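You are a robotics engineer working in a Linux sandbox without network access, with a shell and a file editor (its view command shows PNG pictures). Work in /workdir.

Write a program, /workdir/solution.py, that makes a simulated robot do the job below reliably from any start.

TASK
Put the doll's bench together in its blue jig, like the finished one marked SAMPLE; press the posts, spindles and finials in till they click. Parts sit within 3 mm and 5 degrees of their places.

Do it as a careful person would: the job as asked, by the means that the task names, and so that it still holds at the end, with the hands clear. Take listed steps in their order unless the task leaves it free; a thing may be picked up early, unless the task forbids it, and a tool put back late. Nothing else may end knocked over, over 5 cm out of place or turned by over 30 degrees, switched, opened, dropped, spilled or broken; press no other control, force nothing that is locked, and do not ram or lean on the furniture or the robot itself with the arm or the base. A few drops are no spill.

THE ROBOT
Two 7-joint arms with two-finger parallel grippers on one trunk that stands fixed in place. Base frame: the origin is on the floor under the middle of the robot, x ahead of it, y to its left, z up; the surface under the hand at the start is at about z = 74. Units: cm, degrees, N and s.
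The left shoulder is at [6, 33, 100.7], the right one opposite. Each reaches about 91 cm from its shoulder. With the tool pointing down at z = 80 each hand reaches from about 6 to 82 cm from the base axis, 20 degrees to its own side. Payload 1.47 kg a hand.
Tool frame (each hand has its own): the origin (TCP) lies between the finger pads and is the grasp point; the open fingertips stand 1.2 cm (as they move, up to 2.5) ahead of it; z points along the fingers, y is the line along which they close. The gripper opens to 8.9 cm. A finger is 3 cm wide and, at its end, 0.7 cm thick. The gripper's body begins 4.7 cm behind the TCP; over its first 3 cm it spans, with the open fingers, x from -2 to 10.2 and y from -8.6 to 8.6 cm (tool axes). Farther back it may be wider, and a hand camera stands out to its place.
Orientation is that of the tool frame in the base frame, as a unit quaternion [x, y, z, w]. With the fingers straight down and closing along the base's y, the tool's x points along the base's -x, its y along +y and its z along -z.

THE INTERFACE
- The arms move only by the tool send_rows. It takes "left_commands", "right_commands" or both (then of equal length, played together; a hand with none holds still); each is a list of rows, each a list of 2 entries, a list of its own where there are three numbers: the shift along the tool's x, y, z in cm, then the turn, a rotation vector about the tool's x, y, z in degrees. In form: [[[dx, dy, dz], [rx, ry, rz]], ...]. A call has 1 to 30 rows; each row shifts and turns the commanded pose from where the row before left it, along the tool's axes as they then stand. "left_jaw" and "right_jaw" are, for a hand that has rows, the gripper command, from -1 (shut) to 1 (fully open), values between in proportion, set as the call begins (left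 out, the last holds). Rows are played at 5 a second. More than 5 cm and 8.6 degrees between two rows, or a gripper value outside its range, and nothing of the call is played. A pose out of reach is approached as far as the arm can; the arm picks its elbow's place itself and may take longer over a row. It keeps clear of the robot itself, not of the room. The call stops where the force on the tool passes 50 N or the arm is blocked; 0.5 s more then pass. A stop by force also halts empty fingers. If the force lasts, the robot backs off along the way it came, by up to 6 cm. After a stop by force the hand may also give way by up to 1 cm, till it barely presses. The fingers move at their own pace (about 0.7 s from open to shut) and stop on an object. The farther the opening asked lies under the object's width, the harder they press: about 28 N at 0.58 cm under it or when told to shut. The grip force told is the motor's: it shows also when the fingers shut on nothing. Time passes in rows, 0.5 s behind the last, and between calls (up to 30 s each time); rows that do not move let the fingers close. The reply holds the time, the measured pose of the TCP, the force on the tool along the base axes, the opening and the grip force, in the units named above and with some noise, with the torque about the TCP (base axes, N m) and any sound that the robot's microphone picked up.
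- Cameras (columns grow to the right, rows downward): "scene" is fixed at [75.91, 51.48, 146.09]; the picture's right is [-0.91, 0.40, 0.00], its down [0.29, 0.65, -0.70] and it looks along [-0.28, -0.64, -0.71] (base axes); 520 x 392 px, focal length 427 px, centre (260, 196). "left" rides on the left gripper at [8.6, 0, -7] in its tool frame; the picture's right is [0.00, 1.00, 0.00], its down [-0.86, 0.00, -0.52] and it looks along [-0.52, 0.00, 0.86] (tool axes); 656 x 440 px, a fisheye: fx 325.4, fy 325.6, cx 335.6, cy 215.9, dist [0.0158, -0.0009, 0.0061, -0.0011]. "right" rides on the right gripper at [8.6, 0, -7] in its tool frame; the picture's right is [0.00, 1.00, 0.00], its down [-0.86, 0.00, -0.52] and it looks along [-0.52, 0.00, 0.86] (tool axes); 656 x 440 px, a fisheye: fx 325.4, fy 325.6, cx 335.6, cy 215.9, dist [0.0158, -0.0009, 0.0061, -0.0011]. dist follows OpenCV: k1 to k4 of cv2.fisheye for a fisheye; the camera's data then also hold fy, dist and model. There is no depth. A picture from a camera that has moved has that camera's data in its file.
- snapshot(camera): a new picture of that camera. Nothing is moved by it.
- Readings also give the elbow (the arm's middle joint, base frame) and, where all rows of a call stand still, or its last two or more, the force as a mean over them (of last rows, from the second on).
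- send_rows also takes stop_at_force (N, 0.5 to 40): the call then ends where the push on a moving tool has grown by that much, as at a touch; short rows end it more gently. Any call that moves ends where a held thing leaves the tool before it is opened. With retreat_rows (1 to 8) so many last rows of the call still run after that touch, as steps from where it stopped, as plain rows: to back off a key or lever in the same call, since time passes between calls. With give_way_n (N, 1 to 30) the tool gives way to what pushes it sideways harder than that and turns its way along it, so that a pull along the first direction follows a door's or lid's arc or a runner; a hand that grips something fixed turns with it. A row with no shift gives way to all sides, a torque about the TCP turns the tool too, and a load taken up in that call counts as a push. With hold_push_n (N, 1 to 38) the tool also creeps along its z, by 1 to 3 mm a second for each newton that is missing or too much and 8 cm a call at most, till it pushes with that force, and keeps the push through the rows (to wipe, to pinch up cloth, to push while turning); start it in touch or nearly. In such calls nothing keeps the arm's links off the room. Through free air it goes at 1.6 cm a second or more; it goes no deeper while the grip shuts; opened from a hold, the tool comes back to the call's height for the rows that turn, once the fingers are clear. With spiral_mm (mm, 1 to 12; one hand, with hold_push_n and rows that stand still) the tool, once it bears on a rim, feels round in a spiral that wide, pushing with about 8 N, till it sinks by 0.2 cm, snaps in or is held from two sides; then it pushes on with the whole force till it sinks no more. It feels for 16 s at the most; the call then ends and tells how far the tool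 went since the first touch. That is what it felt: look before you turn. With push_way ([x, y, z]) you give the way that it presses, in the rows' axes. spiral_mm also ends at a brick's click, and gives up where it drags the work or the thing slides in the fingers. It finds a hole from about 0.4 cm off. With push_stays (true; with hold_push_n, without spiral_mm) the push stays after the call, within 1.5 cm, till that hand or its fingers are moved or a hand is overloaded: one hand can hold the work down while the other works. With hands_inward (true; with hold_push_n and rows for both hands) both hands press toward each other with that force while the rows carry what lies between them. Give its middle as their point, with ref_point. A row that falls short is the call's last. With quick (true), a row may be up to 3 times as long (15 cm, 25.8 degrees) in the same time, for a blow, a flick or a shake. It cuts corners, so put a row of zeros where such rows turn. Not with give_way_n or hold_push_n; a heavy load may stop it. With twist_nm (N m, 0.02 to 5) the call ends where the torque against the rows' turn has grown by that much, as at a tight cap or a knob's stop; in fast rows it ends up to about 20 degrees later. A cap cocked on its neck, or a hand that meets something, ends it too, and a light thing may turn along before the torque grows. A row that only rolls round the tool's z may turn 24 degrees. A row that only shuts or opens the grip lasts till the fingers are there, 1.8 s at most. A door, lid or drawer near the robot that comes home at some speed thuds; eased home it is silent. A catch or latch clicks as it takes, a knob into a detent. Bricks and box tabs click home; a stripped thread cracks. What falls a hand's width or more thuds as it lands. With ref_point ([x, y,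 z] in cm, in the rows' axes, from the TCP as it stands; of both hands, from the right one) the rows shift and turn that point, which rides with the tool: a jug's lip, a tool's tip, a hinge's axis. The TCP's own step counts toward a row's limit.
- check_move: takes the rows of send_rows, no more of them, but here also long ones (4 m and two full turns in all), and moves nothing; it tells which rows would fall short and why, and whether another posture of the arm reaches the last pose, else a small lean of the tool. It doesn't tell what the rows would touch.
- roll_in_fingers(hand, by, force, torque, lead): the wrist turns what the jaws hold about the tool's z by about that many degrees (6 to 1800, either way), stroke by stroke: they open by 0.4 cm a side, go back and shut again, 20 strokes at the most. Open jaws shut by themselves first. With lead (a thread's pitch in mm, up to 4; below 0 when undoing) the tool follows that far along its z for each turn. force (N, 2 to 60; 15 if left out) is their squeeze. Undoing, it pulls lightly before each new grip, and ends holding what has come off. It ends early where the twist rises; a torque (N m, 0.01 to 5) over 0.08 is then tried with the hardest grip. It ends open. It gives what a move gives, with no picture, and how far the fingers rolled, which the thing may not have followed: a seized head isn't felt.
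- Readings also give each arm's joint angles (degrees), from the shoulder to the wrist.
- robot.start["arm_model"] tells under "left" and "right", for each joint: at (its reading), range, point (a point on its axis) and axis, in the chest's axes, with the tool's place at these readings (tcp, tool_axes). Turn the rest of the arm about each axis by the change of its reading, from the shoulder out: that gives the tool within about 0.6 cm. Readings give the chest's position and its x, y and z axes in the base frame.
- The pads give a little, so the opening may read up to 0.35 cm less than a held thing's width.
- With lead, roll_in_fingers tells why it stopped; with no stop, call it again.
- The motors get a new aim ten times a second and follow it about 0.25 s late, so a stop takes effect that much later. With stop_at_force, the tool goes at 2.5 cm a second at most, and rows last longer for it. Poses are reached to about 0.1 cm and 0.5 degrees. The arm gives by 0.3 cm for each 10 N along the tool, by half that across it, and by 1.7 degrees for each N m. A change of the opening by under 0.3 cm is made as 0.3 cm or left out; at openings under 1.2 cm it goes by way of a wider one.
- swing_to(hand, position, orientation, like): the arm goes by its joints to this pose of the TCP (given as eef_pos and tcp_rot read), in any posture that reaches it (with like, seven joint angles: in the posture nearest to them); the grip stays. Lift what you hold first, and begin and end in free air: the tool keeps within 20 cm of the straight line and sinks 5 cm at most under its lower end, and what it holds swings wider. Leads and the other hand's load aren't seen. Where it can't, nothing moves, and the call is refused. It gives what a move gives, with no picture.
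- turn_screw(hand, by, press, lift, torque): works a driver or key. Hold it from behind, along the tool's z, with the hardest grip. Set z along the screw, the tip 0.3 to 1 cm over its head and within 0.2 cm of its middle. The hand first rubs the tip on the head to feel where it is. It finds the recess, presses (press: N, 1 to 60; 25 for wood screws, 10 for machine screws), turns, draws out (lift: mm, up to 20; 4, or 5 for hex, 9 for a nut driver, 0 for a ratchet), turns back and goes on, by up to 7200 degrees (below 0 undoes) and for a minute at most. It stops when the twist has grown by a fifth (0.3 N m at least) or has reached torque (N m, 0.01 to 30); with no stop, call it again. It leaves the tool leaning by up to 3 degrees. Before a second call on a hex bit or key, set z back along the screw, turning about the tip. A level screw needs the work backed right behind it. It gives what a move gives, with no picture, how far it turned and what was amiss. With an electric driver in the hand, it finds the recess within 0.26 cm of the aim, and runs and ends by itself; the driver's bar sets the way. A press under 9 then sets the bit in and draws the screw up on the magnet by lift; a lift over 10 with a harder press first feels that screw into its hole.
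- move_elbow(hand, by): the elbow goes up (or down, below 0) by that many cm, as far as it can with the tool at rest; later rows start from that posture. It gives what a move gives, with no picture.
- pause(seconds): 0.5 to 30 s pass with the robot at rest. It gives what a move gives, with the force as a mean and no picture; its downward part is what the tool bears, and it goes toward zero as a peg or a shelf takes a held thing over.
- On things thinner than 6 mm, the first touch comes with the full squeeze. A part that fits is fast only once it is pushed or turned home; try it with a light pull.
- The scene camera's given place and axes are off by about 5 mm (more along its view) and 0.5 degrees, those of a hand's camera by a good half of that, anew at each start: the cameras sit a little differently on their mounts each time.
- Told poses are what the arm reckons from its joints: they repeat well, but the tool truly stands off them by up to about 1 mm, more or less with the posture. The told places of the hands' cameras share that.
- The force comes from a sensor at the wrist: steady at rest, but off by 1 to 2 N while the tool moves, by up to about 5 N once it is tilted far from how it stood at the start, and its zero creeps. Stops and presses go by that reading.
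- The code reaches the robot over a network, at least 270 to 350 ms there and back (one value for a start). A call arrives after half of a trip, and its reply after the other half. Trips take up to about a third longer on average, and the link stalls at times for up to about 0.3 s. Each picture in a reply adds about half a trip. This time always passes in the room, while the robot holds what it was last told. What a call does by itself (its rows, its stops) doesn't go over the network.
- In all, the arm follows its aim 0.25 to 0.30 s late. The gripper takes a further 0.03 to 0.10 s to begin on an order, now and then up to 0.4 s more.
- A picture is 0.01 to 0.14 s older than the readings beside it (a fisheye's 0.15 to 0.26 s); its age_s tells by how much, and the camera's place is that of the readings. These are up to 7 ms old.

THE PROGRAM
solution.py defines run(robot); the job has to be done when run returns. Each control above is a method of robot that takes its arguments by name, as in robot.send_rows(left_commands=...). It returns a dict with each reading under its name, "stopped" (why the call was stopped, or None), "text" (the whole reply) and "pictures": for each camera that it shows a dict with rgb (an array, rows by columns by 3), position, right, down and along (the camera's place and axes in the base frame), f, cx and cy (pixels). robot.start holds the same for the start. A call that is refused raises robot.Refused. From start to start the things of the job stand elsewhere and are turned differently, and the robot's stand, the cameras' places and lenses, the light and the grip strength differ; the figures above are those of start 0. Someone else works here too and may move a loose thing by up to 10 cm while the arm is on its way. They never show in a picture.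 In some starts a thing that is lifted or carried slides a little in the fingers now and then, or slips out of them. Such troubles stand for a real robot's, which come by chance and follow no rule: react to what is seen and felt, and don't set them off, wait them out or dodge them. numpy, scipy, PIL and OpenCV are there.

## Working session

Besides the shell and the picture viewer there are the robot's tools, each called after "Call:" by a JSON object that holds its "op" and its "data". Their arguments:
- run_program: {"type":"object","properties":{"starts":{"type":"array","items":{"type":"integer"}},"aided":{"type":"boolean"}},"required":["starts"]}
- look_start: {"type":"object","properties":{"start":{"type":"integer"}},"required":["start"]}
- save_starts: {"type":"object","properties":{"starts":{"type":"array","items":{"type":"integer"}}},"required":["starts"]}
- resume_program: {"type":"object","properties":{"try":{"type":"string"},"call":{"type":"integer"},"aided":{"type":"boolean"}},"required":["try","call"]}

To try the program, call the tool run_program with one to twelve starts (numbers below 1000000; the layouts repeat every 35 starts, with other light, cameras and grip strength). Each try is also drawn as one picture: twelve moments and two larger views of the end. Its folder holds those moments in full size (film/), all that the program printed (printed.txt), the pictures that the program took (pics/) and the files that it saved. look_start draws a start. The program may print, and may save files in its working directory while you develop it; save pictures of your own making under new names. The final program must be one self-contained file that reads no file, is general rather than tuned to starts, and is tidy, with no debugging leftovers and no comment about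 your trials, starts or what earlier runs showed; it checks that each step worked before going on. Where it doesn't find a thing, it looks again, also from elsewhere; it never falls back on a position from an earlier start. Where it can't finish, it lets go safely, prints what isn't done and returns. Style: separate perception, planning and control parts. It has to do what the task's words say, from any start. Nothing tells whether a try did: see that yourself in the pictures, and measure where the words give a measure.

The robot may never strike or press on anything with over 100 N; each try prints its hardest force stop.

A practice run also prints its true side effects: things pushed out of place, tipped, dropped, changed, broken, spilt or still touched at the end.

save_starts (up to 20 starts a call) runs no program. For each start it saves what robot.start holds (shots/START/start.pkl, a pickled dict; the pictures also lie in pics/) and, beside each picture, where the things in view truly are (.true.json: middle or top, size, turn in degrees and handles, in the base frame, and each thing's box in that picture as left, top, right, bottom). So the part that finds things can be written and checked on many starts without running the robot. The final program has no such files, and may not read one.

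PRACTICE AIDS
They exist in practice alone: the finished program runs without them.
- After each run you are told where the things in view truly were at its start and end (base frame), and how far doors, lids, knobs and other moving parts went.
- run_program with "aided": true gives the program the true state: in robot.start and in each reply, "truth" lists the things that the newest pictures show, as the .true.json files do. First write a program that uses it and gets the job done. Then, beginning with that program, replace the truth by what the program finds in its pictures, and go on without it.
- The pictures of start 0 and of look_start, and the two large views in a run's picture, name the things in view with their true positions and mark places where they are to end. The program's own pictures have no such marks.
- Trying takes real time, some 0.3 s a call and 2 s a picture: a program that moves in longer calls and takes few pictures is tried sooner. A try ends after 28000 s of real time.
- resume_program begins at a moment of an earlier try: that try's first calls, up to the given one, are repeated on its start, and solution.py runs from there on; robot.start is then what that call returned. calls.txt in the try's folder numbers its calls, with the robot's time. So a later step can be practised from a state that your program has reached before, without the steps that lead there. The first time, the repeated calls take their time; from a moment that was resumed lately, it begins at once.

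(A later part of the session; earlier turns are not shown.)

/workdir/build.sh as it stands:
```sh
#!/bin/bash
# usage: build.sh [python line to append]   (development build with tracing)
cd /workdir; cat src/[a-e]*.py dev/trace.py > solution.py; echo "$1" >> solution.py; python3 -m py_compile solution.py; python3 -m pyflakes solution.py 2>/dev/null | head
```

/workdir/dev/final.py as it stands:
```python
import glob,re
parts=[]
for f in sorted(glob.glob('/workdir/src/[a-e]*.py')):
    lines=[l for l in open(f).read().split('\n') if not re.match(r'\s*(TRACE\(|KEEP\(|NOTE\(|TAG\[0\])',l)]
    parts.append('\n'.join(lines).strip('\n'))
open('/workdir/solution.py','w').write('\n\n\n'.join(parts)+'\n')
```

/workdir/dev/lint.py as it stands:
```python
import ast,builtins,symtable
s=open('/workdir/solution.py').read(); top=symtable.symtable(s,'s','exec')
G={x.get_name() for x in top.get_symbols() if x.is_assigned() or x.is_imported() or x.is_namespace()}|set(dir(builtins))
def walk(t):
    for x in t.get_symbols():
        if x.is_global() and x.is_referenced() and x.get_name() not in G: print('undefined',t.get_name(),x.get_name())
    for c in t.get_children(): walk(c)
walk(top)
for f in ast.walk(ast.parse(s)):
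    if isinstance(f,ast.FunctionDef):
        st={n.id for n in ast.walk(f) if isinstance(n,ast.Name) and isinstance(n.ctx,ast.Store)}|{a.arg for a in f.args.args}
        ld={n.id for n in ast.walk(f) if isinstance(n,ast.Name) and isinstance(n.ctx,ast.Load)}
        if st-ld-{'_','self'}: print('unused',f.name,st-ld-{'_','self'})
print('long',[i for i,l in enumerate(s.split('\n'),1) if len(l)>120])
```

```bash
cd /workdir; python3 dev/final.py; python3 dev/lint.py; ./build.sh; rm -rf runs/033_start17*/pics runs/034*/pics
```

```text
long [2043]
```

Call:
{"op": "run_program", "data": {"starts": [191,220,218,192,197,226]}}

```text
start 191: the program ran to its end; ended at 4223 s after 1961 calls; force stops 0; side effects: none; picture: runs/035_start191/film.png
truly, at the start (base frame, cm): blue leg jig middle [62.5, 2.0, 76.7], turned -90.0 degrees; doll bench leg middle [55.0, 34.2, 79.4], turned -90.0 degrees; doll bench leg middle [55.0, 29.8, 79.4], turned -90.0 degrees; doll bench leg middle [55.0, 25.4, 79.4], turned -90.0 degrees; doll bench leg middle [55.0, 21.0, 79.4], turned -90.0 degrees; doll bench seat middle [46.9, 24.9, 75.7], turned 89.0 degrees; crest rail middle [84.1, -7.6, 74.8], turned 80.0 degrees; pale back spindle middle [68.0, -15.5, 79.6], turned -90.0 degrees; pale back spindle middle [68.0, -19.9, 79.6], turned -90.0 degrees; pale back spindle middle [68.0, -24.3, 79.6], turned -90.0 degrees; pale back spindle middle [68.0, -28.7, 79.6], turned -90.0 degrees; pale back spindle middle [68.0, -33.1, 79.6], turned -90.0 degrees; thick back post middle [68.0, 31.0, 79.6], turned -90.0 degrees; thick back post middle [68.0, 25.0, 79.6], turned -90.0 degrees; acorn finial middle [63.0, -34.5, 75.7], turned -22.0 degrees; acorn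 finial middle [44.7, -6.0, 74.7], turned -112.0 degrees
truly, at the end (base frame, cm): blue leg jig middle [62.5, 2.0, 76.7], turned -90.0 degrees; doll bench leg middle [64.3, 10.0, 79.8], turned -60.0 degrees; doll bench leg middle [64.3, -6.0, 79.8], turned 179.0 degrees; doll bench leg middle [60.7, 10.0, 79.8], turned -60.0 degrees; doll bench seat middle [62.5, 2.0, 84.0], turned -90.0 degrees; crest rail middle [82.7, -2.6, 74.8], turned 87.0 degrees; pale back spindle middle [64.4, 2.0, 88.2], turned -105.0 degrees; pale back spindle middle [64.4, -4.6, 88.2], turned 105.0 degrees; pale back spindle middle [64.4, 5.3, 88.2], turned -134.0 degrees; pale back spindle middle [64.4, -1.3, 88.2], turned 104.0 degrees; pale back spindle middle [64.4, 8.6, 88.2], turned -120.0 degrees; thick back post middle [64.4, 12.0, 88.2], turned -90.0 degrees; thick back post middle [64.4, -8.0, 88.2], turned -165.0 degrees; acorn finial middle [63.0, -34.5, 75.7], turned -22.0 degrees; acorn finial middle [44.7, -6.0, 74.7], turned -112.0 degrees
t1393 #227 Setback: the crest rail is no longer where it was seen
t1469 #244 Setback: the crest rail is no longer where it was seen
t1834 #306 Setback: the crest rail is no longer where it was seen
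t1924 #323 Setback: the crest rail is no longer where it was seen
t2004 #340 Setback: the crest rail is no longer where it was seen
t2907 #446 Setback: the crest rail is no longer where it was seen
t2986 #463 Setback: the crest rail is no longer where it was seen
t3264 #514 Setback: no crest rail was found that can be got at
t3342 #531 Setback: no crest rail was found that can be got at
t3416 #548 Setback: no crest rail was found that can be got at
t3499 #565 Setback: no crest rail was found that can be got at
t3572 #582 Setback: no crest rail was found that can be got at
t3656 #599 Setback: no crest rail was found that can be got at
t3734 #616 Setback: no crest rail was found that can be got at
t3813 #633 Setback: no crest rail was found that can be got at
t3892 #650 Setback: no crest rail was found that can be got at
t3970 #667 Setback: no crest rail was found that can be got at
t4055 #684 Setback: no crest rail was found that can be got at
t4132 #701 Setback: no crest rail was found that can be got at
t4214 #718 Setback: no crest rail was found that can be got at
t4223 #718 Not done: crest rail not in place, finial not in place, finial not in place
t4223 #718 real 3271 cpu 300 MB 269

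start 220: the program ran to its end; ended at 1410 s after 612 calls; force stops 0; side effects: none; picture: runs/035_start220/film.png
truly, at the start (base frame, cm): blue leg jig middle [68.1, -6.3, 76.7], turned -5.0 degrees; doll bench leg middle [55.0, 29.2, 79.4], turned -90.0 degrees; doll bench leg middle [55.0, 24.8, 79.4], turned -90.0 degrees; doll bench leg middle [55.0, 20.4, 79.4], turned -90.0 degrees; doll bench leg middle [55.0, 16.0, 79.4], turned -90.0 degrees; doll bench seat middle [44.1, 12.0, 75.5], turned -71.0 degrees; crest rail middle [49.8, -25.7, 76.3], turned -85.0 degrees; pale back spindle middle [68.0, -20.5, 79.6], turned -90.0 degrees; pale back spindle middle [68.0, -24.9, 79.6], turned -90.0 degrees; pale back spindle middle [68.0, -29.3, 79.6], turned -90.0 degrees; pale back spindle middle [68.0, -33.7, 79.6], turned -90.0 degrees; pale back spindle middle [68.0, -38.1, 79.6], turned -90.0 degrees; thick back post middle [68.0, 26.0, 79.6], turned -90.0 degrees; thick back post middle [68.0, 20.0, 79.6], turned -90.0 degrees; acorn finial middle [72.4, -49.2, 74.7], turned 38.0 degrees; acorn finial middle [63.0, -19.1, 75.7], turned 73.0 degrees
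truly, at the end (base frame, cm): blue leg jig middle [68.1, -6.3, 76.7], turned -5.0 degrees; doll bench leg middle [60.4, -3.8, 79.8], turned 56.0 degrees; doll bench leg middle [76.3, -5.3, 79.8], turned -110.0 degrees; doll bench leg middle [76.0, -8.9, 79.8], turned -20.0 degrees; doll bench seat middle [68.2, -6.4, 84.0], turned -5.0 degrees; crest rail middle [68.4, -4.5, 93.1], turned 175.0 degrees; pale back spindle middle [68.4, -4.5, 88.2], turned 130.0 degrees; pale back spindle middle [75.0, -5.1, 88.2], turned -36.0 degrees; pale back spindle middle [71.7, -4.8, 88.2], turned 129.0 degrees; pale back spindle middle [61.8, -3.9, 88.2], turned -66.0 degrees; pale back spindle middle [65.1, -4.2, 88.2], turned -51.0 degrees; thick back post middle [58.4, -3.6, 88.2], turned -80.0 degrees; thick back post middle [78.3, -5.4, 88.2], turned -80.0 degrees; acorn finial middle [78.3, -5.4, 95.1], turned 48.0 degrees; acorn finial middle [58.4, -3.6, 95.1], turned -145.0 degrees
t1410 #155 The bench is put together.
t1410 #155 real 1390 cpu 60 MB 263

start 218: the program ran to its end; ended at 1506 s after 640 calls; force stops 0; side effects: none; picture: runs/035_start218/film.png
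truly, at the start (base frame, cm): blue leg jig middle [62.5, 2.0, 76.7], turned -90.0 degrees; doll bench leg middle [55.0, 34.2, 79.4], turned -90.0 degrees; doll bench leg middle [55.0, 29.8, 79.4], turned -90.0 degrees; doll bench leg middle [55.0, 25.4, 79.4], turned -90.0 degrees; doll bench leg middle [55.0, 21.0, 79.4], turned -90.0 degrees; doll bench seat middle [45.4, 8.4, 75.6], turned -68.0 degrees; crest rail middle [79.4, 8.4, 76.3], turned -85.0 degrees; pale back spindle middle [68.0, -15.5, 79.6], turned -90.0 degrees; pale back spindle middle [68.0, -19.9, 79.6], turned -90.0 degrees; pale back spindle middle [68.0, -24.3, 79.6], turned -90.0 degrees; pale back spindle middle [68.0, -28.7, 79.6], turned -90.0 degrees; pale back spindle middle [68.0, -33.1, 79.6], turned -90.0 degrees; thick back post middle [68.0, 31.0, 79.6], turned -90.0 degrees; thick back post middle [68.0, 25.0, 79.6], turned -90.0 degrees; acorn finial middle [69.3, -1.0, 75.7], turned -29.0 degrees; acorn finial middle [57.7, -30.5, 75.7], turned 173.0 degrees
truly, at the end (base frame, cm): blue leg jig middle [62.5, 2.0, 76.7], turned -90.0 degrees; doll bench leg middle [60.7, -6.0, 79.8], turned 119.0 degrees; doll bench leg middle [64.3, -6.0, 79.8], turned 180.0 degrees; doll bench seat middle [62.5, 2.0, 84.0], turned -90.0 degrees; crest rail middle [64.4, 1.9, 93.1], turned 90.0 degrees; pale back spindle middle [64.4, 5.3, 88.2], turned -90.0 degrees; pale back spindle middle [64.4, -1.3, 88.2], turned 104.0 degrees; pale back spindle middle [64.4, 2.0, 88.2], turned -105.0 degrees; pale back spindle middle [64.4, 8.6, 88.2], turned 90.0 degrees; pale back spindle middle [64.4, -4.6, 88.2], turned 120.0 degrees; thick back post middle [64.5, 12.0, 88.2], turned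 -90.0 degrees; thick back post middle [64.4, -8.0, 88.2], turned 30.0 degrees; acorn finial middle [64.4, 11.9, 95.1], turned 142.0 degrees; acorn finial middle [64.4, -8.1, 95.1], turned -149.0 degrees
t1506 #161 The bench is put together.
t1506 #161 real 1511 cpu 129 MB 272

start 192: the program ran to its end; ended at 1321 s after 544 calls; force stops 0; side effects: none; picture: runs/035_start192/film.png
truly, at the start (base frame, cm): blue leg jig middle [72.5, 4.7, 76.7], turned -74.0 degrees; doll bench leg middle [60.0, 39.2, 79.4], turned -90.0 degrees; doll bench leg middle [60.0, 34.8, 79.4], turned -90.0 degrees; doll bench leg middle [60.0, 30.4, 79.4], turned -90.0 degrees; doll bench leg middle [60.0, 26.0, 79.4], turned -90.0 degrees; doll bench seat middle [50.6, 16.2, 75.5], turned 103.0 degrees; crest rail middle [66.1, 35.2, 76.3], turned -91.0 degrees; pale back spindle middle [73.0, -10.5, 79.6], turned -90.0 degrees; pale back spindle middle [73.0, -14.9, 79.6], turned -90.0 degrees; pale back spindle middle [73.0, -19.3, 79.6], turned -90.0 degrees; pale back spindle middle [73.0, -23.7, 79.6], turned -90.0 degrees; pale back spindle middle [73.0, -28.1, 79.6], turned -90.0 degrees; thick back post middle [73.0, 36.0, 79.6], turned -90.0 degrees; thick back post middle [73.0, 30.0, 79.6], turned -90.0 degrees; acorn finial middle [65.5, -31.5, 75.7], turned 113.0 degrees; acorn finial middle [66.5, -22.2, 75.7], turned 104.0 degrees
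truly, at the end (base frame, cm): blue leg jig middle [72.5, 4.7, 76.7], turned -74.0 degrees; doll bench leg middle [76.5, -2.6, 79.8], turned -44.0 degrees; doll bench leg middle [72.1, 12.8, 79.8], turned -44.0 degrees; doll bench leg middle [68.6, 11.8, 79.8], turned -179.0 degrees; doll bench seat middle [72.6, 4.6, 84.0], turned -74.0 degrees; crest rail middle [74.4, 5.1, 93.1], turned -74.0 degrees; pale back spindle middle [75.3, 2.0, 88.2], turned -149.0 degrees; pale back spindle middle [76.2, -1.2, 88.2], turned -106.0 degrees; pale back spindle middle [74.4, 5.1, 88.2], turned 46.0 degrees; pale back spindle middle [72.6, 11.5, 88.2], turned -89.0 degrees; pale back spindle middle [73.5, 8.3, 88.2], turned 61.0 degrees; thick back post middle [77.1, -4.5, 88.2], turned -89.0 degrees; thick back post middle [71.7, 14.8, 88.2], turned -118.0 degrees; acorn finial middle [71.7, 14.8, 95.1], turned -157.0 degrees; acorn finial middle [77.1, -4.5, 95.1], turned -160.0 degrees
t1321 #139 The bench is put together.
t1321 #139 real 1332 cpu 70 MB 268

start 197: the program ran to its end; ended at 1516 s after 612 calls; force stops 0; side effects: none; picture: runs/035_start197/film.png
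truly, at the start (base frame, cm): blue leg jig middle [69.3, 11.2, 76.7], turned 90.0 degrees; doll bench leg middle [60.0, 39.2, 79.4], turned -90.0 degrees; doll bench leg middle [60.0, 34.8, 79.4], turned -90.0 degrees; doll bench leg middle [60.0, 30.4, 79.4], turned -90.0 degrees; doll bench leg middle [60.0, 26.0, 79.4], turned -90.0 degrees; doll bench seat middle [48.9, 3.9, 75.5], turned 134.0 degrees; crest rail middle [79.1, -3.0, 76.3], turned -78.0 degrees; pale back spindle middle [73.0, -10.5, 79.6], turned -90.0 degrees; pale back spindle middle [73.0, -14.9, 79.6], turned -90.0 degrees; pale back spindle middle [73.0, -19.3, 79.6], turned -90.0 degrees; pale back spindle middle [73.0, -23.7, 79.6], turned -90.0 degrees; pale back spindle middle [73.0, -28.1, 79.6], turned -90.0 degrees; thick back post middle [73.0, 36.0, 79.6], turned -90.0 degrees; thick back post middle [73.0, 30.0, 79.6], turned -90.0 degrees; acorn finial middle [75.2, -32.3, 75.7], turned 0.0 degrees; acorn finial middle [85.1, -7.8, 75.7], turned 172.0 degrees
truly, at the end (base frame, cm): blue leg jig middle [69.3, 11.2, 76.7], turned 90.0 degrees; doll bench leg middle [71.1, 19.2, 79.8], turned 45.0 degrees; doll bench leg middle [67.5, 19.2, 79.8], turned -61.0 degrees; doll bench seat middle [69.3, 11.2, 84.0], turned -90.0 degrees; crest rail middle [71.2, 11.2, 93.1], turned -90.0 degrees; pale back spindle middle [71.2, 11.2, 88.2], turned -180.0 degrees; pale back spindle middle [71.2, 7.9, 88.2], turned -121.0 degrees; pale back spindle middle [71.2, 14.5, 88.2], turned 31.0 degrees; pale back spindle middle [71.2, 17.8, 88.2], turned -104.0 degrees; pale back spindle middle [71.2, 4.6, 88.2], turned -91.0 degrees; thick back post middle [71.2, 21.2, 88.2], turned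 -75.0 degrees; thick back post middle [71.2, 1.2, 88.2], turned -2.0 degrees; acorn finial middle [71.2, 21.2, 95.1], turned 134.0 degrees; acorn finial middle [71.2, 1.2, 95.1], turned -167.0 degrees
t1516 #150 The bench is put together.
t1516 #150 real 1461 cpu 90 MB 276

start 226: the program ran to its end; ended at 4173 s after 1952 calls; force stops 0; side effects: none; picture: runs/035_start226/film.png
truly, at the start (base frame, cm): blue leg jig middle [62.5, 2.0, 76.7], turned -90.0 degrees; doll bench leg middle [55.0, 34.2, 79.4], turned -90.0 degrees; doll bench leg middle [55.0, 29.8, 79.4], turned -90.0 degrees; doll bench leg middle [55.0, 25.4, 79.4], turned -90.0 degrees; doll bench leg middle [55.0, 21.0, 79.4], turned -90.0 degrees; doll bench seat middle [46.9, 24.9, 75.7], turned 89.0 degrees; crest rail middle [84.1, -7.6, 74.8], turned 80.0 degrees; pale back spindle middle [68.0, -15.5, 79.6], turned -90.0 degrees; pale back spindle middle [68.0, -19.9, 79.6], turned -90.0 degrees; pale back spindle middle [68.0, -24.3, 79.6], turned -90.0 degrees; pale back spindle middle [68.0, -28.7, 79.6], turned -90.0 degrees; pale back spindle middle [68.0, -33.1, 79.6], turned -90.0 degrees; thick back post middle [68.0, 31.0, 79.6], turned -90.0 degrees; thick back post middle [68.0, 25.0, 79.6], turned -90.0 degrees; acorn finial middle [63.0, -34.5, 75.7], turned -22.0 degrees; acorn finial middle [44.7, -6.0, 74.7], turned -112.0 degrees
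truly, at the end (base frame, cm): blue leg jig middle [62.5, 2.0, 76.7], turned -90.0 degrees; doll bench leg middle [64.3, 10.0, 79.8], turned -30.0 degrees; doll bench leg middle [64.3, -6.0, 79.8], turned -180.0 degrees; doll bench leg middle [60.7, 10.0, 79.8], turned -60.0 degrees; doll bench seat middle [62.5, 2.0, 84.0], turned -90.0 degrees; crest rail middle [82.7, -4.0, 74.8], turned 85.0 degrees; pale back spindle middle [64.4, 2.0, 88.2], turned -103.0 degrees; pale back spindle middle [64.4, 5.3, 88.2], turned -135.0 degrees; pale back spindle middle [64.4, 8.6, 88.2], turned -135.0 degrees; pale back spindle middle [64.4, -4.6, 88.2], turned 104.0 degrees; pale back spindle middle [64.4, -1.3, 88.2], turned 118.0 degrees; thick back post middle [64.4, 12.0, 88.2], turned -123.0 degrees; thick back post middle [64.4, -8.0, 88.2], turned 29.0 degrees; acorn finial middle [63.0, -34.5, 75.7], turned -22.0 degrees; acorn finial middle [44.7, -6.0, 74.7], turned -112.0 degrees
t2720 #399 Setback: no crest rail was found that can be got at
t2798 #416 Setback: no crest rail was found that can be got at
t2878 #433 Setback: no crest rail was found that can be got at
t2954 #450 Setback: no crest rail was found that can be got at
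t3035 #467 Setback: no crest rail was found that can be got at
t3098 #484 Setback: no crest rail was found that can be got at
t3174 #501 Setback: no crest rail was found that can be got at
t3248 #518 Setback: no crest rail was found that can be got at
t3325 #535 Setback: no crest rail was found that can be got at
t3403 #552 Setback: no crest rail was found that can be got at
t3474 #569 Setback: no crest rail was found that can be got at
t3562 #586 Setback: no crest rail was found that can be got at
t3635 #603 Setback: no crest rail was found that can be got at
t3712 #620 Setback: no crest rail was found that can be got at
t3777 #637 Setback: no crest rail was found that can be got at
t3853 #654 Setback: no crest rail was found that can be got at
t3926 #671 Setback: no crest rail was found that can be got at
t4006 #688 Setback: no crest rail was found that can be got at
t4082 #705 Setback: no crest rail was found that can be got at
t4166 #722 Setback: no crest rail was found that can be got at
t4173 #722 Not done: crest rail not in place, finial not in place, finial not in place
t4173 #722 real 3250 cpu 310 MB 275
```

```bash
cd /workdir; for s in 191 226; do grep -m1 '^SURVEY' runs/035_start$s/detail.txt | cut -c1-200;  grep -v '^      ' runs/035_start$s/detail.txt | sed 's/^    .*\(cres [^|]*\).*/    \1/' | grep "cres\|SHOVE\|refit study\|^STEP [0-9] " | head -50 | cut -c1-150; echo; done; ls runs | grep "start16$\|start51$\|start156"
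```

```text
SURVEY jig [62.5   1.97 76.7 ] yaw -90.1 tilt 0.1 mat [64.4  2.2] [84.1 33.1] racks [([95.0, -0.0], [26.4, 10.4]), ([95.0, -0.0], [23.4, 6.2]), ([90.0, -1.0], [12.0, 1.2]), ([68.0, -24.0], [19.6, 2.0]
    cres [84.2 -7.5 74.8] 0.83 
STEP 0 t162.2
  refit study moved [-0.05 -0.01  0.  ] turn 175.9 sup 0.89 n456
SHOVE crest rail [84.1 -7.6 74.8] right cost 28.2 lean 33 [ 81.9 -20.7  77.2] [0.5 3.1 0. ]
    cres [84.5 -5.4 74.8] 0.86 
STEP 1 t253.6
  refit study moved [-0.03  0.01  0.03] turn 179.7 sup 0.89 n604
SHOVE crest rail [84.5 -5.4 74.8] right cost 28.1 lean 33 [ 82.3 -18.9  77. ] [-0.6  3.   0. ]
    cres [84.4 -5.4 74.7] 0.73 
STEP 2 t347.7
  refit study moved [0.03 0.44 0.05] turn 179.0 sup 0.60 n419
SHOVE crest rail [84.4 -4.9 74.8] right cost 28.2 lean 33 [ 82.6 -17.6  77.2] [-0.5  3.1  0. ]
    cres [84.8 -2.2 74.9] 0.97 
STEP 3 t442.5
  refit study moved [-0.    0.03 -0.08] turn 0.6 sup 0.97 n439
SHOVE crest rail [84.8 -2.2 74.8] right cost 28.9 lean 42 [ 82.9 -16.5  76.8] [-1.   5.5  0. ]
    cres [84.7  2.5 74.8] 0.77 
STEP 4 t538.0
  refit study moved [-0.04  0.01  0.02] turn 0.4 sup 0.98 n488
SHOVE crest rail [84.6  2.5 74.8] left cost 27.9 lean 40 [85.4 15.9 76.6] [-0.8 -5.5  0. ]
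    cres [83.9 -2.7 74.9] 0.97 
STEP 5 t626.6
  refit study moved [ 0.03  0.06 -0.1 ] turn 3.8 sup 0.84 n467
SHOVE crest rail [83.9 -2.6 74.8] right cost 28.7 lean 33 [ 81.9 -15.8  77.1] [0.5 3.1 0. ]
    cres [84.2 -0.3 74.8] 0.92 
STEP 6 t716.9
STEP 7 t732.8
STEP 8 t779.2
STEP 9 t812.3
  refit study moved [-0.02  0.    0.01] turn 179.7 sup 0.97 n446
SHOVE crest rail [84.2 -0.3 74.8] left cost 28.0 lean 40 [84.8 13.2 76.6] [-0.4 -3.1  0. ]
    cres [83.8 -3.1 74.9] 0.92 
  refit study moved [-0.02  0.03 -0.08] turn 178.7 sup 0.95 n441
SHOVE crest rail [83.7 -3.  74.8] left cost 28.7 lean 42 [84.3 10.5 77. ] [ 0.6 -3.   0. ]
    cres [83.7 -4.2 75. ] 0.92 
  refit study moved [ 0.01  0.07 -0.21] turn 2.7 sup 0.92 n447
SHOVE crest rail [83.7 -4.1 74.8] left cost 27.8 lean 40 [84.5  9.3 76.6] [-0.5 -3.1  0. ]
    cres [83.4 -6.6 74.9] 0.70 
  refit study moved [ 0.04  0.05 -0.12] turn 2.8 sup 0.83 n606
SHOVE crest rail [83.5 -6.6 74.8] right cost 26.0 lean 45 [85.9 -7.  77. ] [-3.1  0.5  0. ]
    cres [81.4 -5.3 77.5] 0.58 
  refit study moved [ 0.58 -0.24 -2.35] turn 143.9 sup 0.29 n459
>>>> Setback: the crest rail is no longer where it was seen
    cres [81.6 -6.5 75.4] 0.61 
  refit study moved [-0.    0.04 -0.3 ] turn 0.4 sup 0.42 n444
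>>>> Setback: the crest rail is no longer where it was seen
    cres [81.7 -6.4 75.7] 0.51 
  refit study moved [-0.04  0.03  0.08] turn 2.7 sup 0.99 n431
  refit study moved [-0.11 -0.05  0.15] turn 0.9 sup 0.56 n330
SHOVE crest rail [81.6 -6.4 75.9] right cost 14.7 lean 31 [ 84.4 -13.9  78.2] [-5.6  0.   0. ]

SURVEY jig [62.5   1.94 76.66] yaw -90.3 tilt 0.1 mat [64.4  2.2] [84.1 33.1] racks [([95.0, -0.0], [26.4, 10.4]), ([95.0, -0.0], [23.4, 6.2]), ([90.0, -1.0], [12.0, 1.2]), ([68.0, -24.0], [19.6, 2.0]
    cres [84.2 -7.6 74.8] 0.95 
STEP 0 t155.9
  refit study moved [-0.04  0.01  0.07] turn 178.4 sup 0.92 n468
SHOVE crest rail [84.2 -7.6 74.8] right cost 28.3 lean 33 [ 81.9 -20.7  77.2] [0.5 3.1 0. ]
    cres [84.6 -5.4 74.7] 0.85 
STEP 1 t248.7
  refit study moved [-0.01  0.03  0.06] turn 179.8 sup 0.93 n570
SHOVE crest rail [84.6 -5.4 74.8] right cost 28.5 lean 33 [ 82.7 -18.1  77.1] [-0.5  3.1  0. ]
    cres [84.9 -2.8 74.9] 0.82 
STEP 2 t350.1
  refit study moved [-0.02  0.02 -0.13] turn 179.2 sup 0.98 n437
SHOVE crest rail [84.9 -2.8 74.8] right cost 29.0 lean 42 [ 82.7 -16.2  77. ] [-1.   5.5  0. ]
    cres [84.7  1.7 74.9] 0.93 
STEP 3 t440.9
  refit study moved [-0.    0.05 -0.05] turn 179.6 sup 0.99 n452
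SHOVE crest rail [84.7  1.8 74.9] right cost 27.5 lean 42 [ 83.3 -11.8  77.2] [-1.1  5.5  0. ]
    cres [85.1  6.2 74.8] 0.80 
STEP 4 t545.4
  refit study moved [0.01 0.04 0.  ] turn 0.6 sup 0.94 n594
SHOVE crest rail [85.1  6.3 74.8] right cost 27.6 lean 40 [83.2 -7.6 76.6] [-1.1  5.5  0. ]
    cres [85.3 10.9 74.8] 0.98 
STEP 5 t652.7
  refit study moved [-0.01  0.07 -0.01] turn 180.0 sup 0.93 n594
SHOVE crest rail [85.3 10.9 74.8] left cost 28.1 lean 40 [87.3 24.9 76.6] [-1.5 -2.7  0. ]
    cres [84.8  8.6 74.9] 0.83 
STEP 6 t755.8
STEP 7 t771.8
STEP 8 t800.1
STEP 9 t823.1
  refit study moved [-0.    0.06 -0.03] turn 179.5 sup 0.97 n594
SHOVE crest rail [84.8  8.7 74.8] right cost 28.1 lean 40 [82.6 -4.4 77.1] [-0.6  3.   0. ]
    cres [85.1 10.9 74.9] 0.85 
  refit study moved [-0.04  0.04 -0.03] turn 179.4 sup 0.97 n594
SHOVE crest rail [85.1 10.9 74.8] left cost 27.8 lean 40 [87.2 24.  77.1] [-1.5 -2.7  0. ]
    cres [84.6 10.9 75. ] 0.75 
  refit study moved [-0.03 -0.17 -0.21] turn 179.4 sup 0.64 n444
SHOVE crest rail [84.6 10.8 74.8] left cost 27.7 lean 42 [85.6 24.  76.8] [-0.9 -5.5  0. ]
    cres [84.1  5.8 74.8] 0.76 
  refit study moved [-0.05  0.03 -0.03] turn 0.1 sup 0.91 n573
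SHOVE crest rail [84.   5.8 74.8] left cost 28.6 lean 42 [84.8 19.  76.8] [-0.4 -3.1  0. ]
    cres [83.8  3.2 74.9] 0.93 
  refit study moved [ 0.01  0.03 -0.05] turn 179.9 sup 0.97 n489
SHOVE crest rail [83.9  3.3 74.9] left cost 27.6 lean 40 [84.3 16.7 76.6] [-0.4 -3.1  0. ]
    cres [83.6  0.8 74.8] 0.98 
  refit study moved [ 0.01 -0.01 -0.06] turn 0.6 sup 0.86 n421
SHOVE crest rail [83.6  0.8 74.8] right cost 28.4 lean 25 [ 82.3 -12.4  77.1] [0.4 3.1 0. ]
    cres [83.8  2.8 74.8] 0.81 
  refit study moved [-0.01  0.06  0.07] turn 3.1 sup 0.89 n426
  refit study moved [-0.02  0.1   0.05] turn 0.4 sup 0.89 n573
SHOVE crest rail [83.8  2.9 74.9] left cost 28.4 lean 56 [85.2 16.7 77. ] [-0.4 -3.1  0. ]

020_start16
024_start51
```

View /workdir/runs/035_start226/pics/000_scene.png

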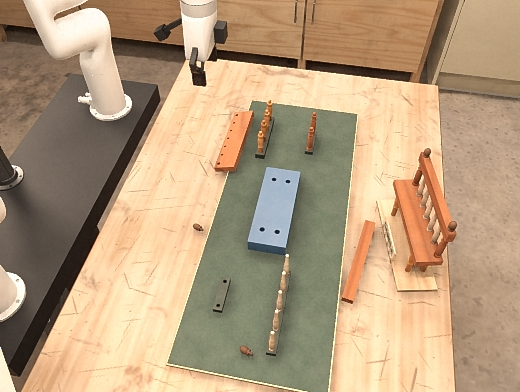

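```bash
cd /workdir && ls && wc -l src/* && cat src/c2_grasp.py
```

```text
__pycache__
bak
build.sh
dev
pics
runs
shots
solution.py
src
start0
view
   148 src/a_geo.py
   249 src/b1_view.py
   199 src/b2_fit.py
   331 src/b3_find.py
   323 src/c1_plan.py
   222 src/c2_grasp.py
   279 src/c3_scene.py
   243 src/d_ctl.py
   231 src/e1_look.py
   322 src/e2_job.py
  2547 total
# ======================================================================================
# Planning: where the parts go, and how to hold them
# ======================================================================================

APPROACH = 3.5      # height from which a hand comes down on a part
HOVER = 2.0         # height over its hole at which a part arrives
MEETING_PLACES = np.array([[50.0, 0, 104], [60.0, 0, 104]])     # where parts change hands
ENTRY = 0.35        # how deep a peg has to be in its hole before it is let go


@dataclass(eq=False)
class Spot:
    """A part's place in the jig's frame, and how deep it goes in."""
    shape: object
    frame: np.ndarray
    depth: float
    base: tuple             # the shapes by which the place is told
    clicks: bool = False

    @property
    def overhangs(self):
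        """Whether it lies beyond the legs, so that a push on it would tip the bench."""
        return abs(self.frame[0, 3]) > LEG_SPOTS[-1][0]

    def frames(self, bench):
        """The poses in which the part fits."""
        spins = {SEAT: [0], RAIL: [0, 180]}.get(self.shape, AZIMUTHS)
        return np.array([bench @ self.frame @ pose(rotation=turn(Z * spin)) for spin in spins])

    def nearest(self, bench, frame):
        """The pose in which the part fits with the least turn from the one that it has."""
        if isinstance(self.shape, Block):
            return min(self.frames(bench), key=lambda own: distance(own, frame)[1])
        return pose(place(bench, self.frame[:3, 3]),
                    turn_onto(frame[:3, 2], bench[:3, 2]) @ frame[:3, :3])

    def mating_points(self):
        """Where, in the part's frame, it first meets what it goes into or onto."""
        if isinstance(self.shape, Lathe):
            return np.zeros((1, 3))
        return self.shape.bottom[[0, -1]] * [1, 1, 0] - Z * self.shape.half[2]


BACK = (SEAT, POST, SPINDLE, RAIL)
STAGES = {
    LEG: [Spot(LEG, pose([x, y, -1.35]), 3.05, (JIG,)) for x, y in LEG_SPOTS],
    SEAT: [Spot(SEAT, pose([0, 0, 7.3]), 1.05, (JIG, LEG))],
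    POST: [Spot(POST, pose([x, 1.9, 7.05]), 1.05, BACK, True) for x, _ in BACK_SPOTS[::6]],
    SPINDLE: [Spot(SPINDLE, pose([x, 1.9, 7.05]), 1.05, BACK, True) for x, _ in BACK_SPOTS[1:6]],
    RAIL: [Spot(RAIL, pose([0, 1.9, 16.4]), 0.85, BACK)],
    FINIAL: [Spot(FINIAL, pose([x, 1.9, 16.9]), 0.8, BACK[1:], True) for x, _ in BACK_SPOTS[::6]],
}
SPOTS = [spot for spots in STAGES.values() for spot in spots]


class Grip(NamedTuple):
    hold: np.ndarray    # the tool's pose in the part's frame
    width: float        # where the fingers meet the part
    opening: float      # with which they come and go
    cost: float


def grip_width(shape):
    if isinstance(shape, Block):
        return 2 * shape.half[1]
    return 2 * shape.radius_at(shape.length - np.linspace(0.5, 2.6, 22)).max()


def lie_of(part):
    """How a part lies, or would lie: (rotation, length, width, height)."""
    if isinstance(part.shape, Lathe):
        return part.shape.lies()[0]
    return max(part.shape.lies(), key=lambda lie: lie[0][2] @ part.frame[2, :3])


def pick_frames(part):
    """The frames of a part that are alike, as far as holding it goes."""
    if isinstance(part.shape, Block):
        return part.frame[None]
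    if stands(part):
        return np.array([part.frame @ pose(rotation=turn(Z * spin)) for spin in AZIMUTHS])
    axis = part.frame[:3, 2]
    return pose(part.frame[:3, 3], axes_from(np.cross(Z, axis), axis))[None]


def floor_hold(shape, lie, anchor, rotation, opening, lift=0.1, inset=1.1):
    """The hold on a lying part that has the lowest fingertip corner just above the floor.

    The anchor, which comes between the pads near that corner, and the tool's rotation are given
    with x along the part, z up and the origin in its middle.
    """
    up = rotation[2]
    corner = [-1.55 * np.sign(up[0]), -(opening / 2 + 0.75) * np.sign(up[1]), fingertip(opening)]
    at = X * -inset * np.clip(4 * up[0], -1, 1)
    at[2] = (anchor[2] + up @ (corner - at) + lie[3] / 2 - lift) / up[2]
    return pose(shape.middle, lie[0].T) @ pose(anchor - rotation @ at, rotation)


def working_grips(shape, standing=False):
    """Grips in which a part can be put in its place, if it stands or lies the right way up."""
    width, lie = grip_width(shape), shape.lies()[0]
    opening = width + 1.2
    if standing:
        leans = {25: 0, 10: 0.1, 40: 0.6, 55: 1.6, -10: 0.4, -25: 0.8, -40: 1.3, -55: 1.8, -70: 2.4}
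        return [Grip(pose(Z * max(shape.length - 1.3, 2.3), pointing(0, lean)) @ pose(-1.5 * Z),
                     width, opening, cost) for lean, cost in leans.items()]
    if isinstance(shape, Block):
        options = [(off, lean, lie[3] - bite, 0.0, abs(off) / 6 + abs(lean) / 40 + 1 / bite)
                   for off, lean in product((0, -2, 2, -4, 4), (0, -15, 15, -30, 30, -42, 42))
                   for bite in ((1.2, 0.9, 0.6) if shape is SEAT else (2.2,))]
    elif shape is FINIAL:
        options = [(off, lean, 0.1, 0.0, (lean / 8) ** 2)
                   for off, lean in ((1.0, 0), (0.8, -8), (0.7, -12), (0.9, 8))]
    else:
        options = [(2.9, lean, 0.1, 1.1, 1 + abs(lean + 30) / 30) for lean in (0, -15, -30, -45)]
    return [Grip(floor_hold(shape, lie, X * off, rotation, opening, lift, inset), width, opening, cost)
            for off, lean, lift, inset, cost in options
            for rotation in (pointing(0, lean), pointing(180, -lean))]


def carrying_grips(part):
    """Grips that are good enough for moving a part to a handier place."""
    shape, lie, grips = part.shape, lie_of(part), []
    if stands(part):
        return working_grips(shape, True)
    _, length, across, height = lie
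    leans, skews = range(-45, 46, 15), range(-90, 90, 15) if shape is FINIAL else [0]
    places = [*product([0], leans), (-1.1, 0), (1.1, 0)] if shape is FINIAL else product(
        length * np.array([0, -0.15, 0.15, -0.36, 0.36]), leans)
    lifts = np.arange(0.1, height - 1.0, 0.6) if isinstance(shape, Block) else [0.1]
    tilts = [(0, 1.2), *product(range(-40, 41, 5), [0.7])]
    for (off, lean), skew, lift, (tilt, play) in product(places, skews, lifts, tilts):
        rotation = turn(Z * skew) @ turn(X * tilt) @ pointing(0, lean)
        cosine, sine = np.cos(np.radians(tilt)), abs(np.sin(np.radians(tilt)))
        if isinstance(shape, Block):
            unreached = lift + 1.05 * sine
            width, top = across * cosine + (height - unreached) * sine, height
        else:
            width = across + (length - across) * abs(np.sin(np.radians(skew)))
            unreached, top = 0.0, across * (1 + sine) / 2
        opening = round(4 * (width + play)) / 4
        bite = top - lift - (opening / 2 + 0.75 + width / 2) * sine
        cost = 0.6 / max(bite, 0.01) + abs(lean) / 40 + abs(tilt) / 15 + 1.2 - play
        cost += (skew / 45) ** 2 * (1 + abs(lean) / 20)
        cost += length / 4 - abs(off) / 2 if overturned(part) else abs(off) * across / 12
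        if bite > 0.25:
            grips += [Grip(floor_hold(shape, lie, heading(skew) * off + Z * unreached / 2, own, opening, lift),
                           width, opening, cost)
                      for own in (rotation, rotation @ turn(Z * 180))]
    return grips


def squared(grip, shape, tool):
    """The grip after the fingers have turned a lying part that they took askew along their pads."""
    frame, along = tool @ inverse(grip.hold), np.cross(tool[:3, 1], Z)
    swing = turn_onto(frame[:3, 2] * [1, 1, 0], np.copysign(1, along @ frame[:3, 2]) * along)
    frame = pose(place(frame, shape.middle), swing @ frame[:3, :3]) @ pose(-shape.middle)
    return grip._replace(hold=inverse(frame) @ tool)


class Shove(NamedTuple):
    way: np.ndarray
    contact: np.ndarray     # the point of the part that is pushed
    stroke: float
    motion: np.ndarray      # shift and turn of the part, as for the function of that name
    pivot: np.ndarray

    def frames(self, start):
        """The poses through which the part is expected to go."""
        return np.array([motion(self.motion * share, self.pivot) @ start for share in (0, 0.3, 0.6, 1)])


def shoves(part):
    """The ways of shoving a lying part more or less straight on, or of swinging it round by one end."""
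    rotation, length, width, _ = lie_of(part)
    along = unit(part.frame[:3, :3] @ rotation[0] * [1, 1, 0])
    angles = range(0, 360, 30) if part.shape is FINIAL else (-20, 0, 20, 90, 160, 180, 200, 270)
    for angle, stroke in product(angles, (2.5, 5, 9)):
        way, (cosine, sine, _) = turn(Z * angle) @ along, heading(angle)
        if part.shape is FINIAL or angle % 90 == 0:
            contact = part.middle - way * np.hypot(cosine * length, sine * width) / 2
        else:
            contact = part.middle - along * np.sign(cosine) * length / 2 - way * abs(sine) * width / 2
        yield Shove(way, contact, stroke, np.append(way * stroke, 0 * Z), part.middle)
        for off in np.array([-0.35, 0.35]) * length if angle % 180 == 90 and stroke < 0.6 * length else ():
            yield Shove(way, contact + along * off, stroke,
                        np.append(0 * Z, Z * np.arctan(sine * stroke / (1.7 * off))), part.middle - 0.7 * off * along)


@lru_cache
def shoving_poses(height):
    """Tool poses with the shut fingers ready to push along x on a part of this height at the origin, and costs."""
    finger = box_skin([-1.5, -0.8, -4], [1.5, 0.8, 0], 0.3)[:, :3] + fingertip(0) * Z
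    poses, costs = [], []
    for spin, ahead, aside in product(range(0, 360, 15), range(-45, 61, 15), range(-60, 61, 10)):
        rotation = turn(X * aside) @ turn(-Y * ahead) @ pointing(spin)
        points = finger @ rotation.T
        middle = points[:, 2].min() - 0.2 + height / 2
        front, low = points[points[:, 2] < middle + height / 2, 0].max(), points[points[:, 2] < middle + 0.1]
        overhang, face = front - low[:, 0].max(), low[low[:, 0] > low[:, 0].max() - 0.25, 1]
        if overhang < 0.45 * height:
            for side in np.linspace(face.min(), face.max(), 3 + int(1.4 * np.ptp(face)))[1:-1]:
                poses.append(pose(-np.array([front + 0.6, side, middle]), rotation))
                costs.append(3 * overhang / height + abs(aside) / 40 + abs(side - face.mean())
                             + 1 / (np.ptp(face) + 0.4) + abs((spin + 45) % 90 - 45) / 15)
    return np.array(poses), np.array(costs)


def backed(tool):
    """The pose from which a hand reaches for a part that the other one holds out."""
    return tool @ pose(-5 * Z)


def grip_costs(chain, frames, grips, obstacles, rises):
    """For each grip (rows) on a part in each of the frames (columns), what the tool's pose costs."""
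    costs = np.zeros((len(grips), len(frames)))
    for opening in {grip.opening for grip in grips}:
        rows = [k for k, grip in enumerate(grips) if grip.opening == opening]
        poses = frames[None] @ np.array([grips[k].hold for k in rows])[:, None]
        costs[rows] = rate(chain, poses.reshape(-1, 4, 4), gripper_skin(opening), obstacles,
                           0.2, rises).reshape(len(rows), -1)
    return costs
```

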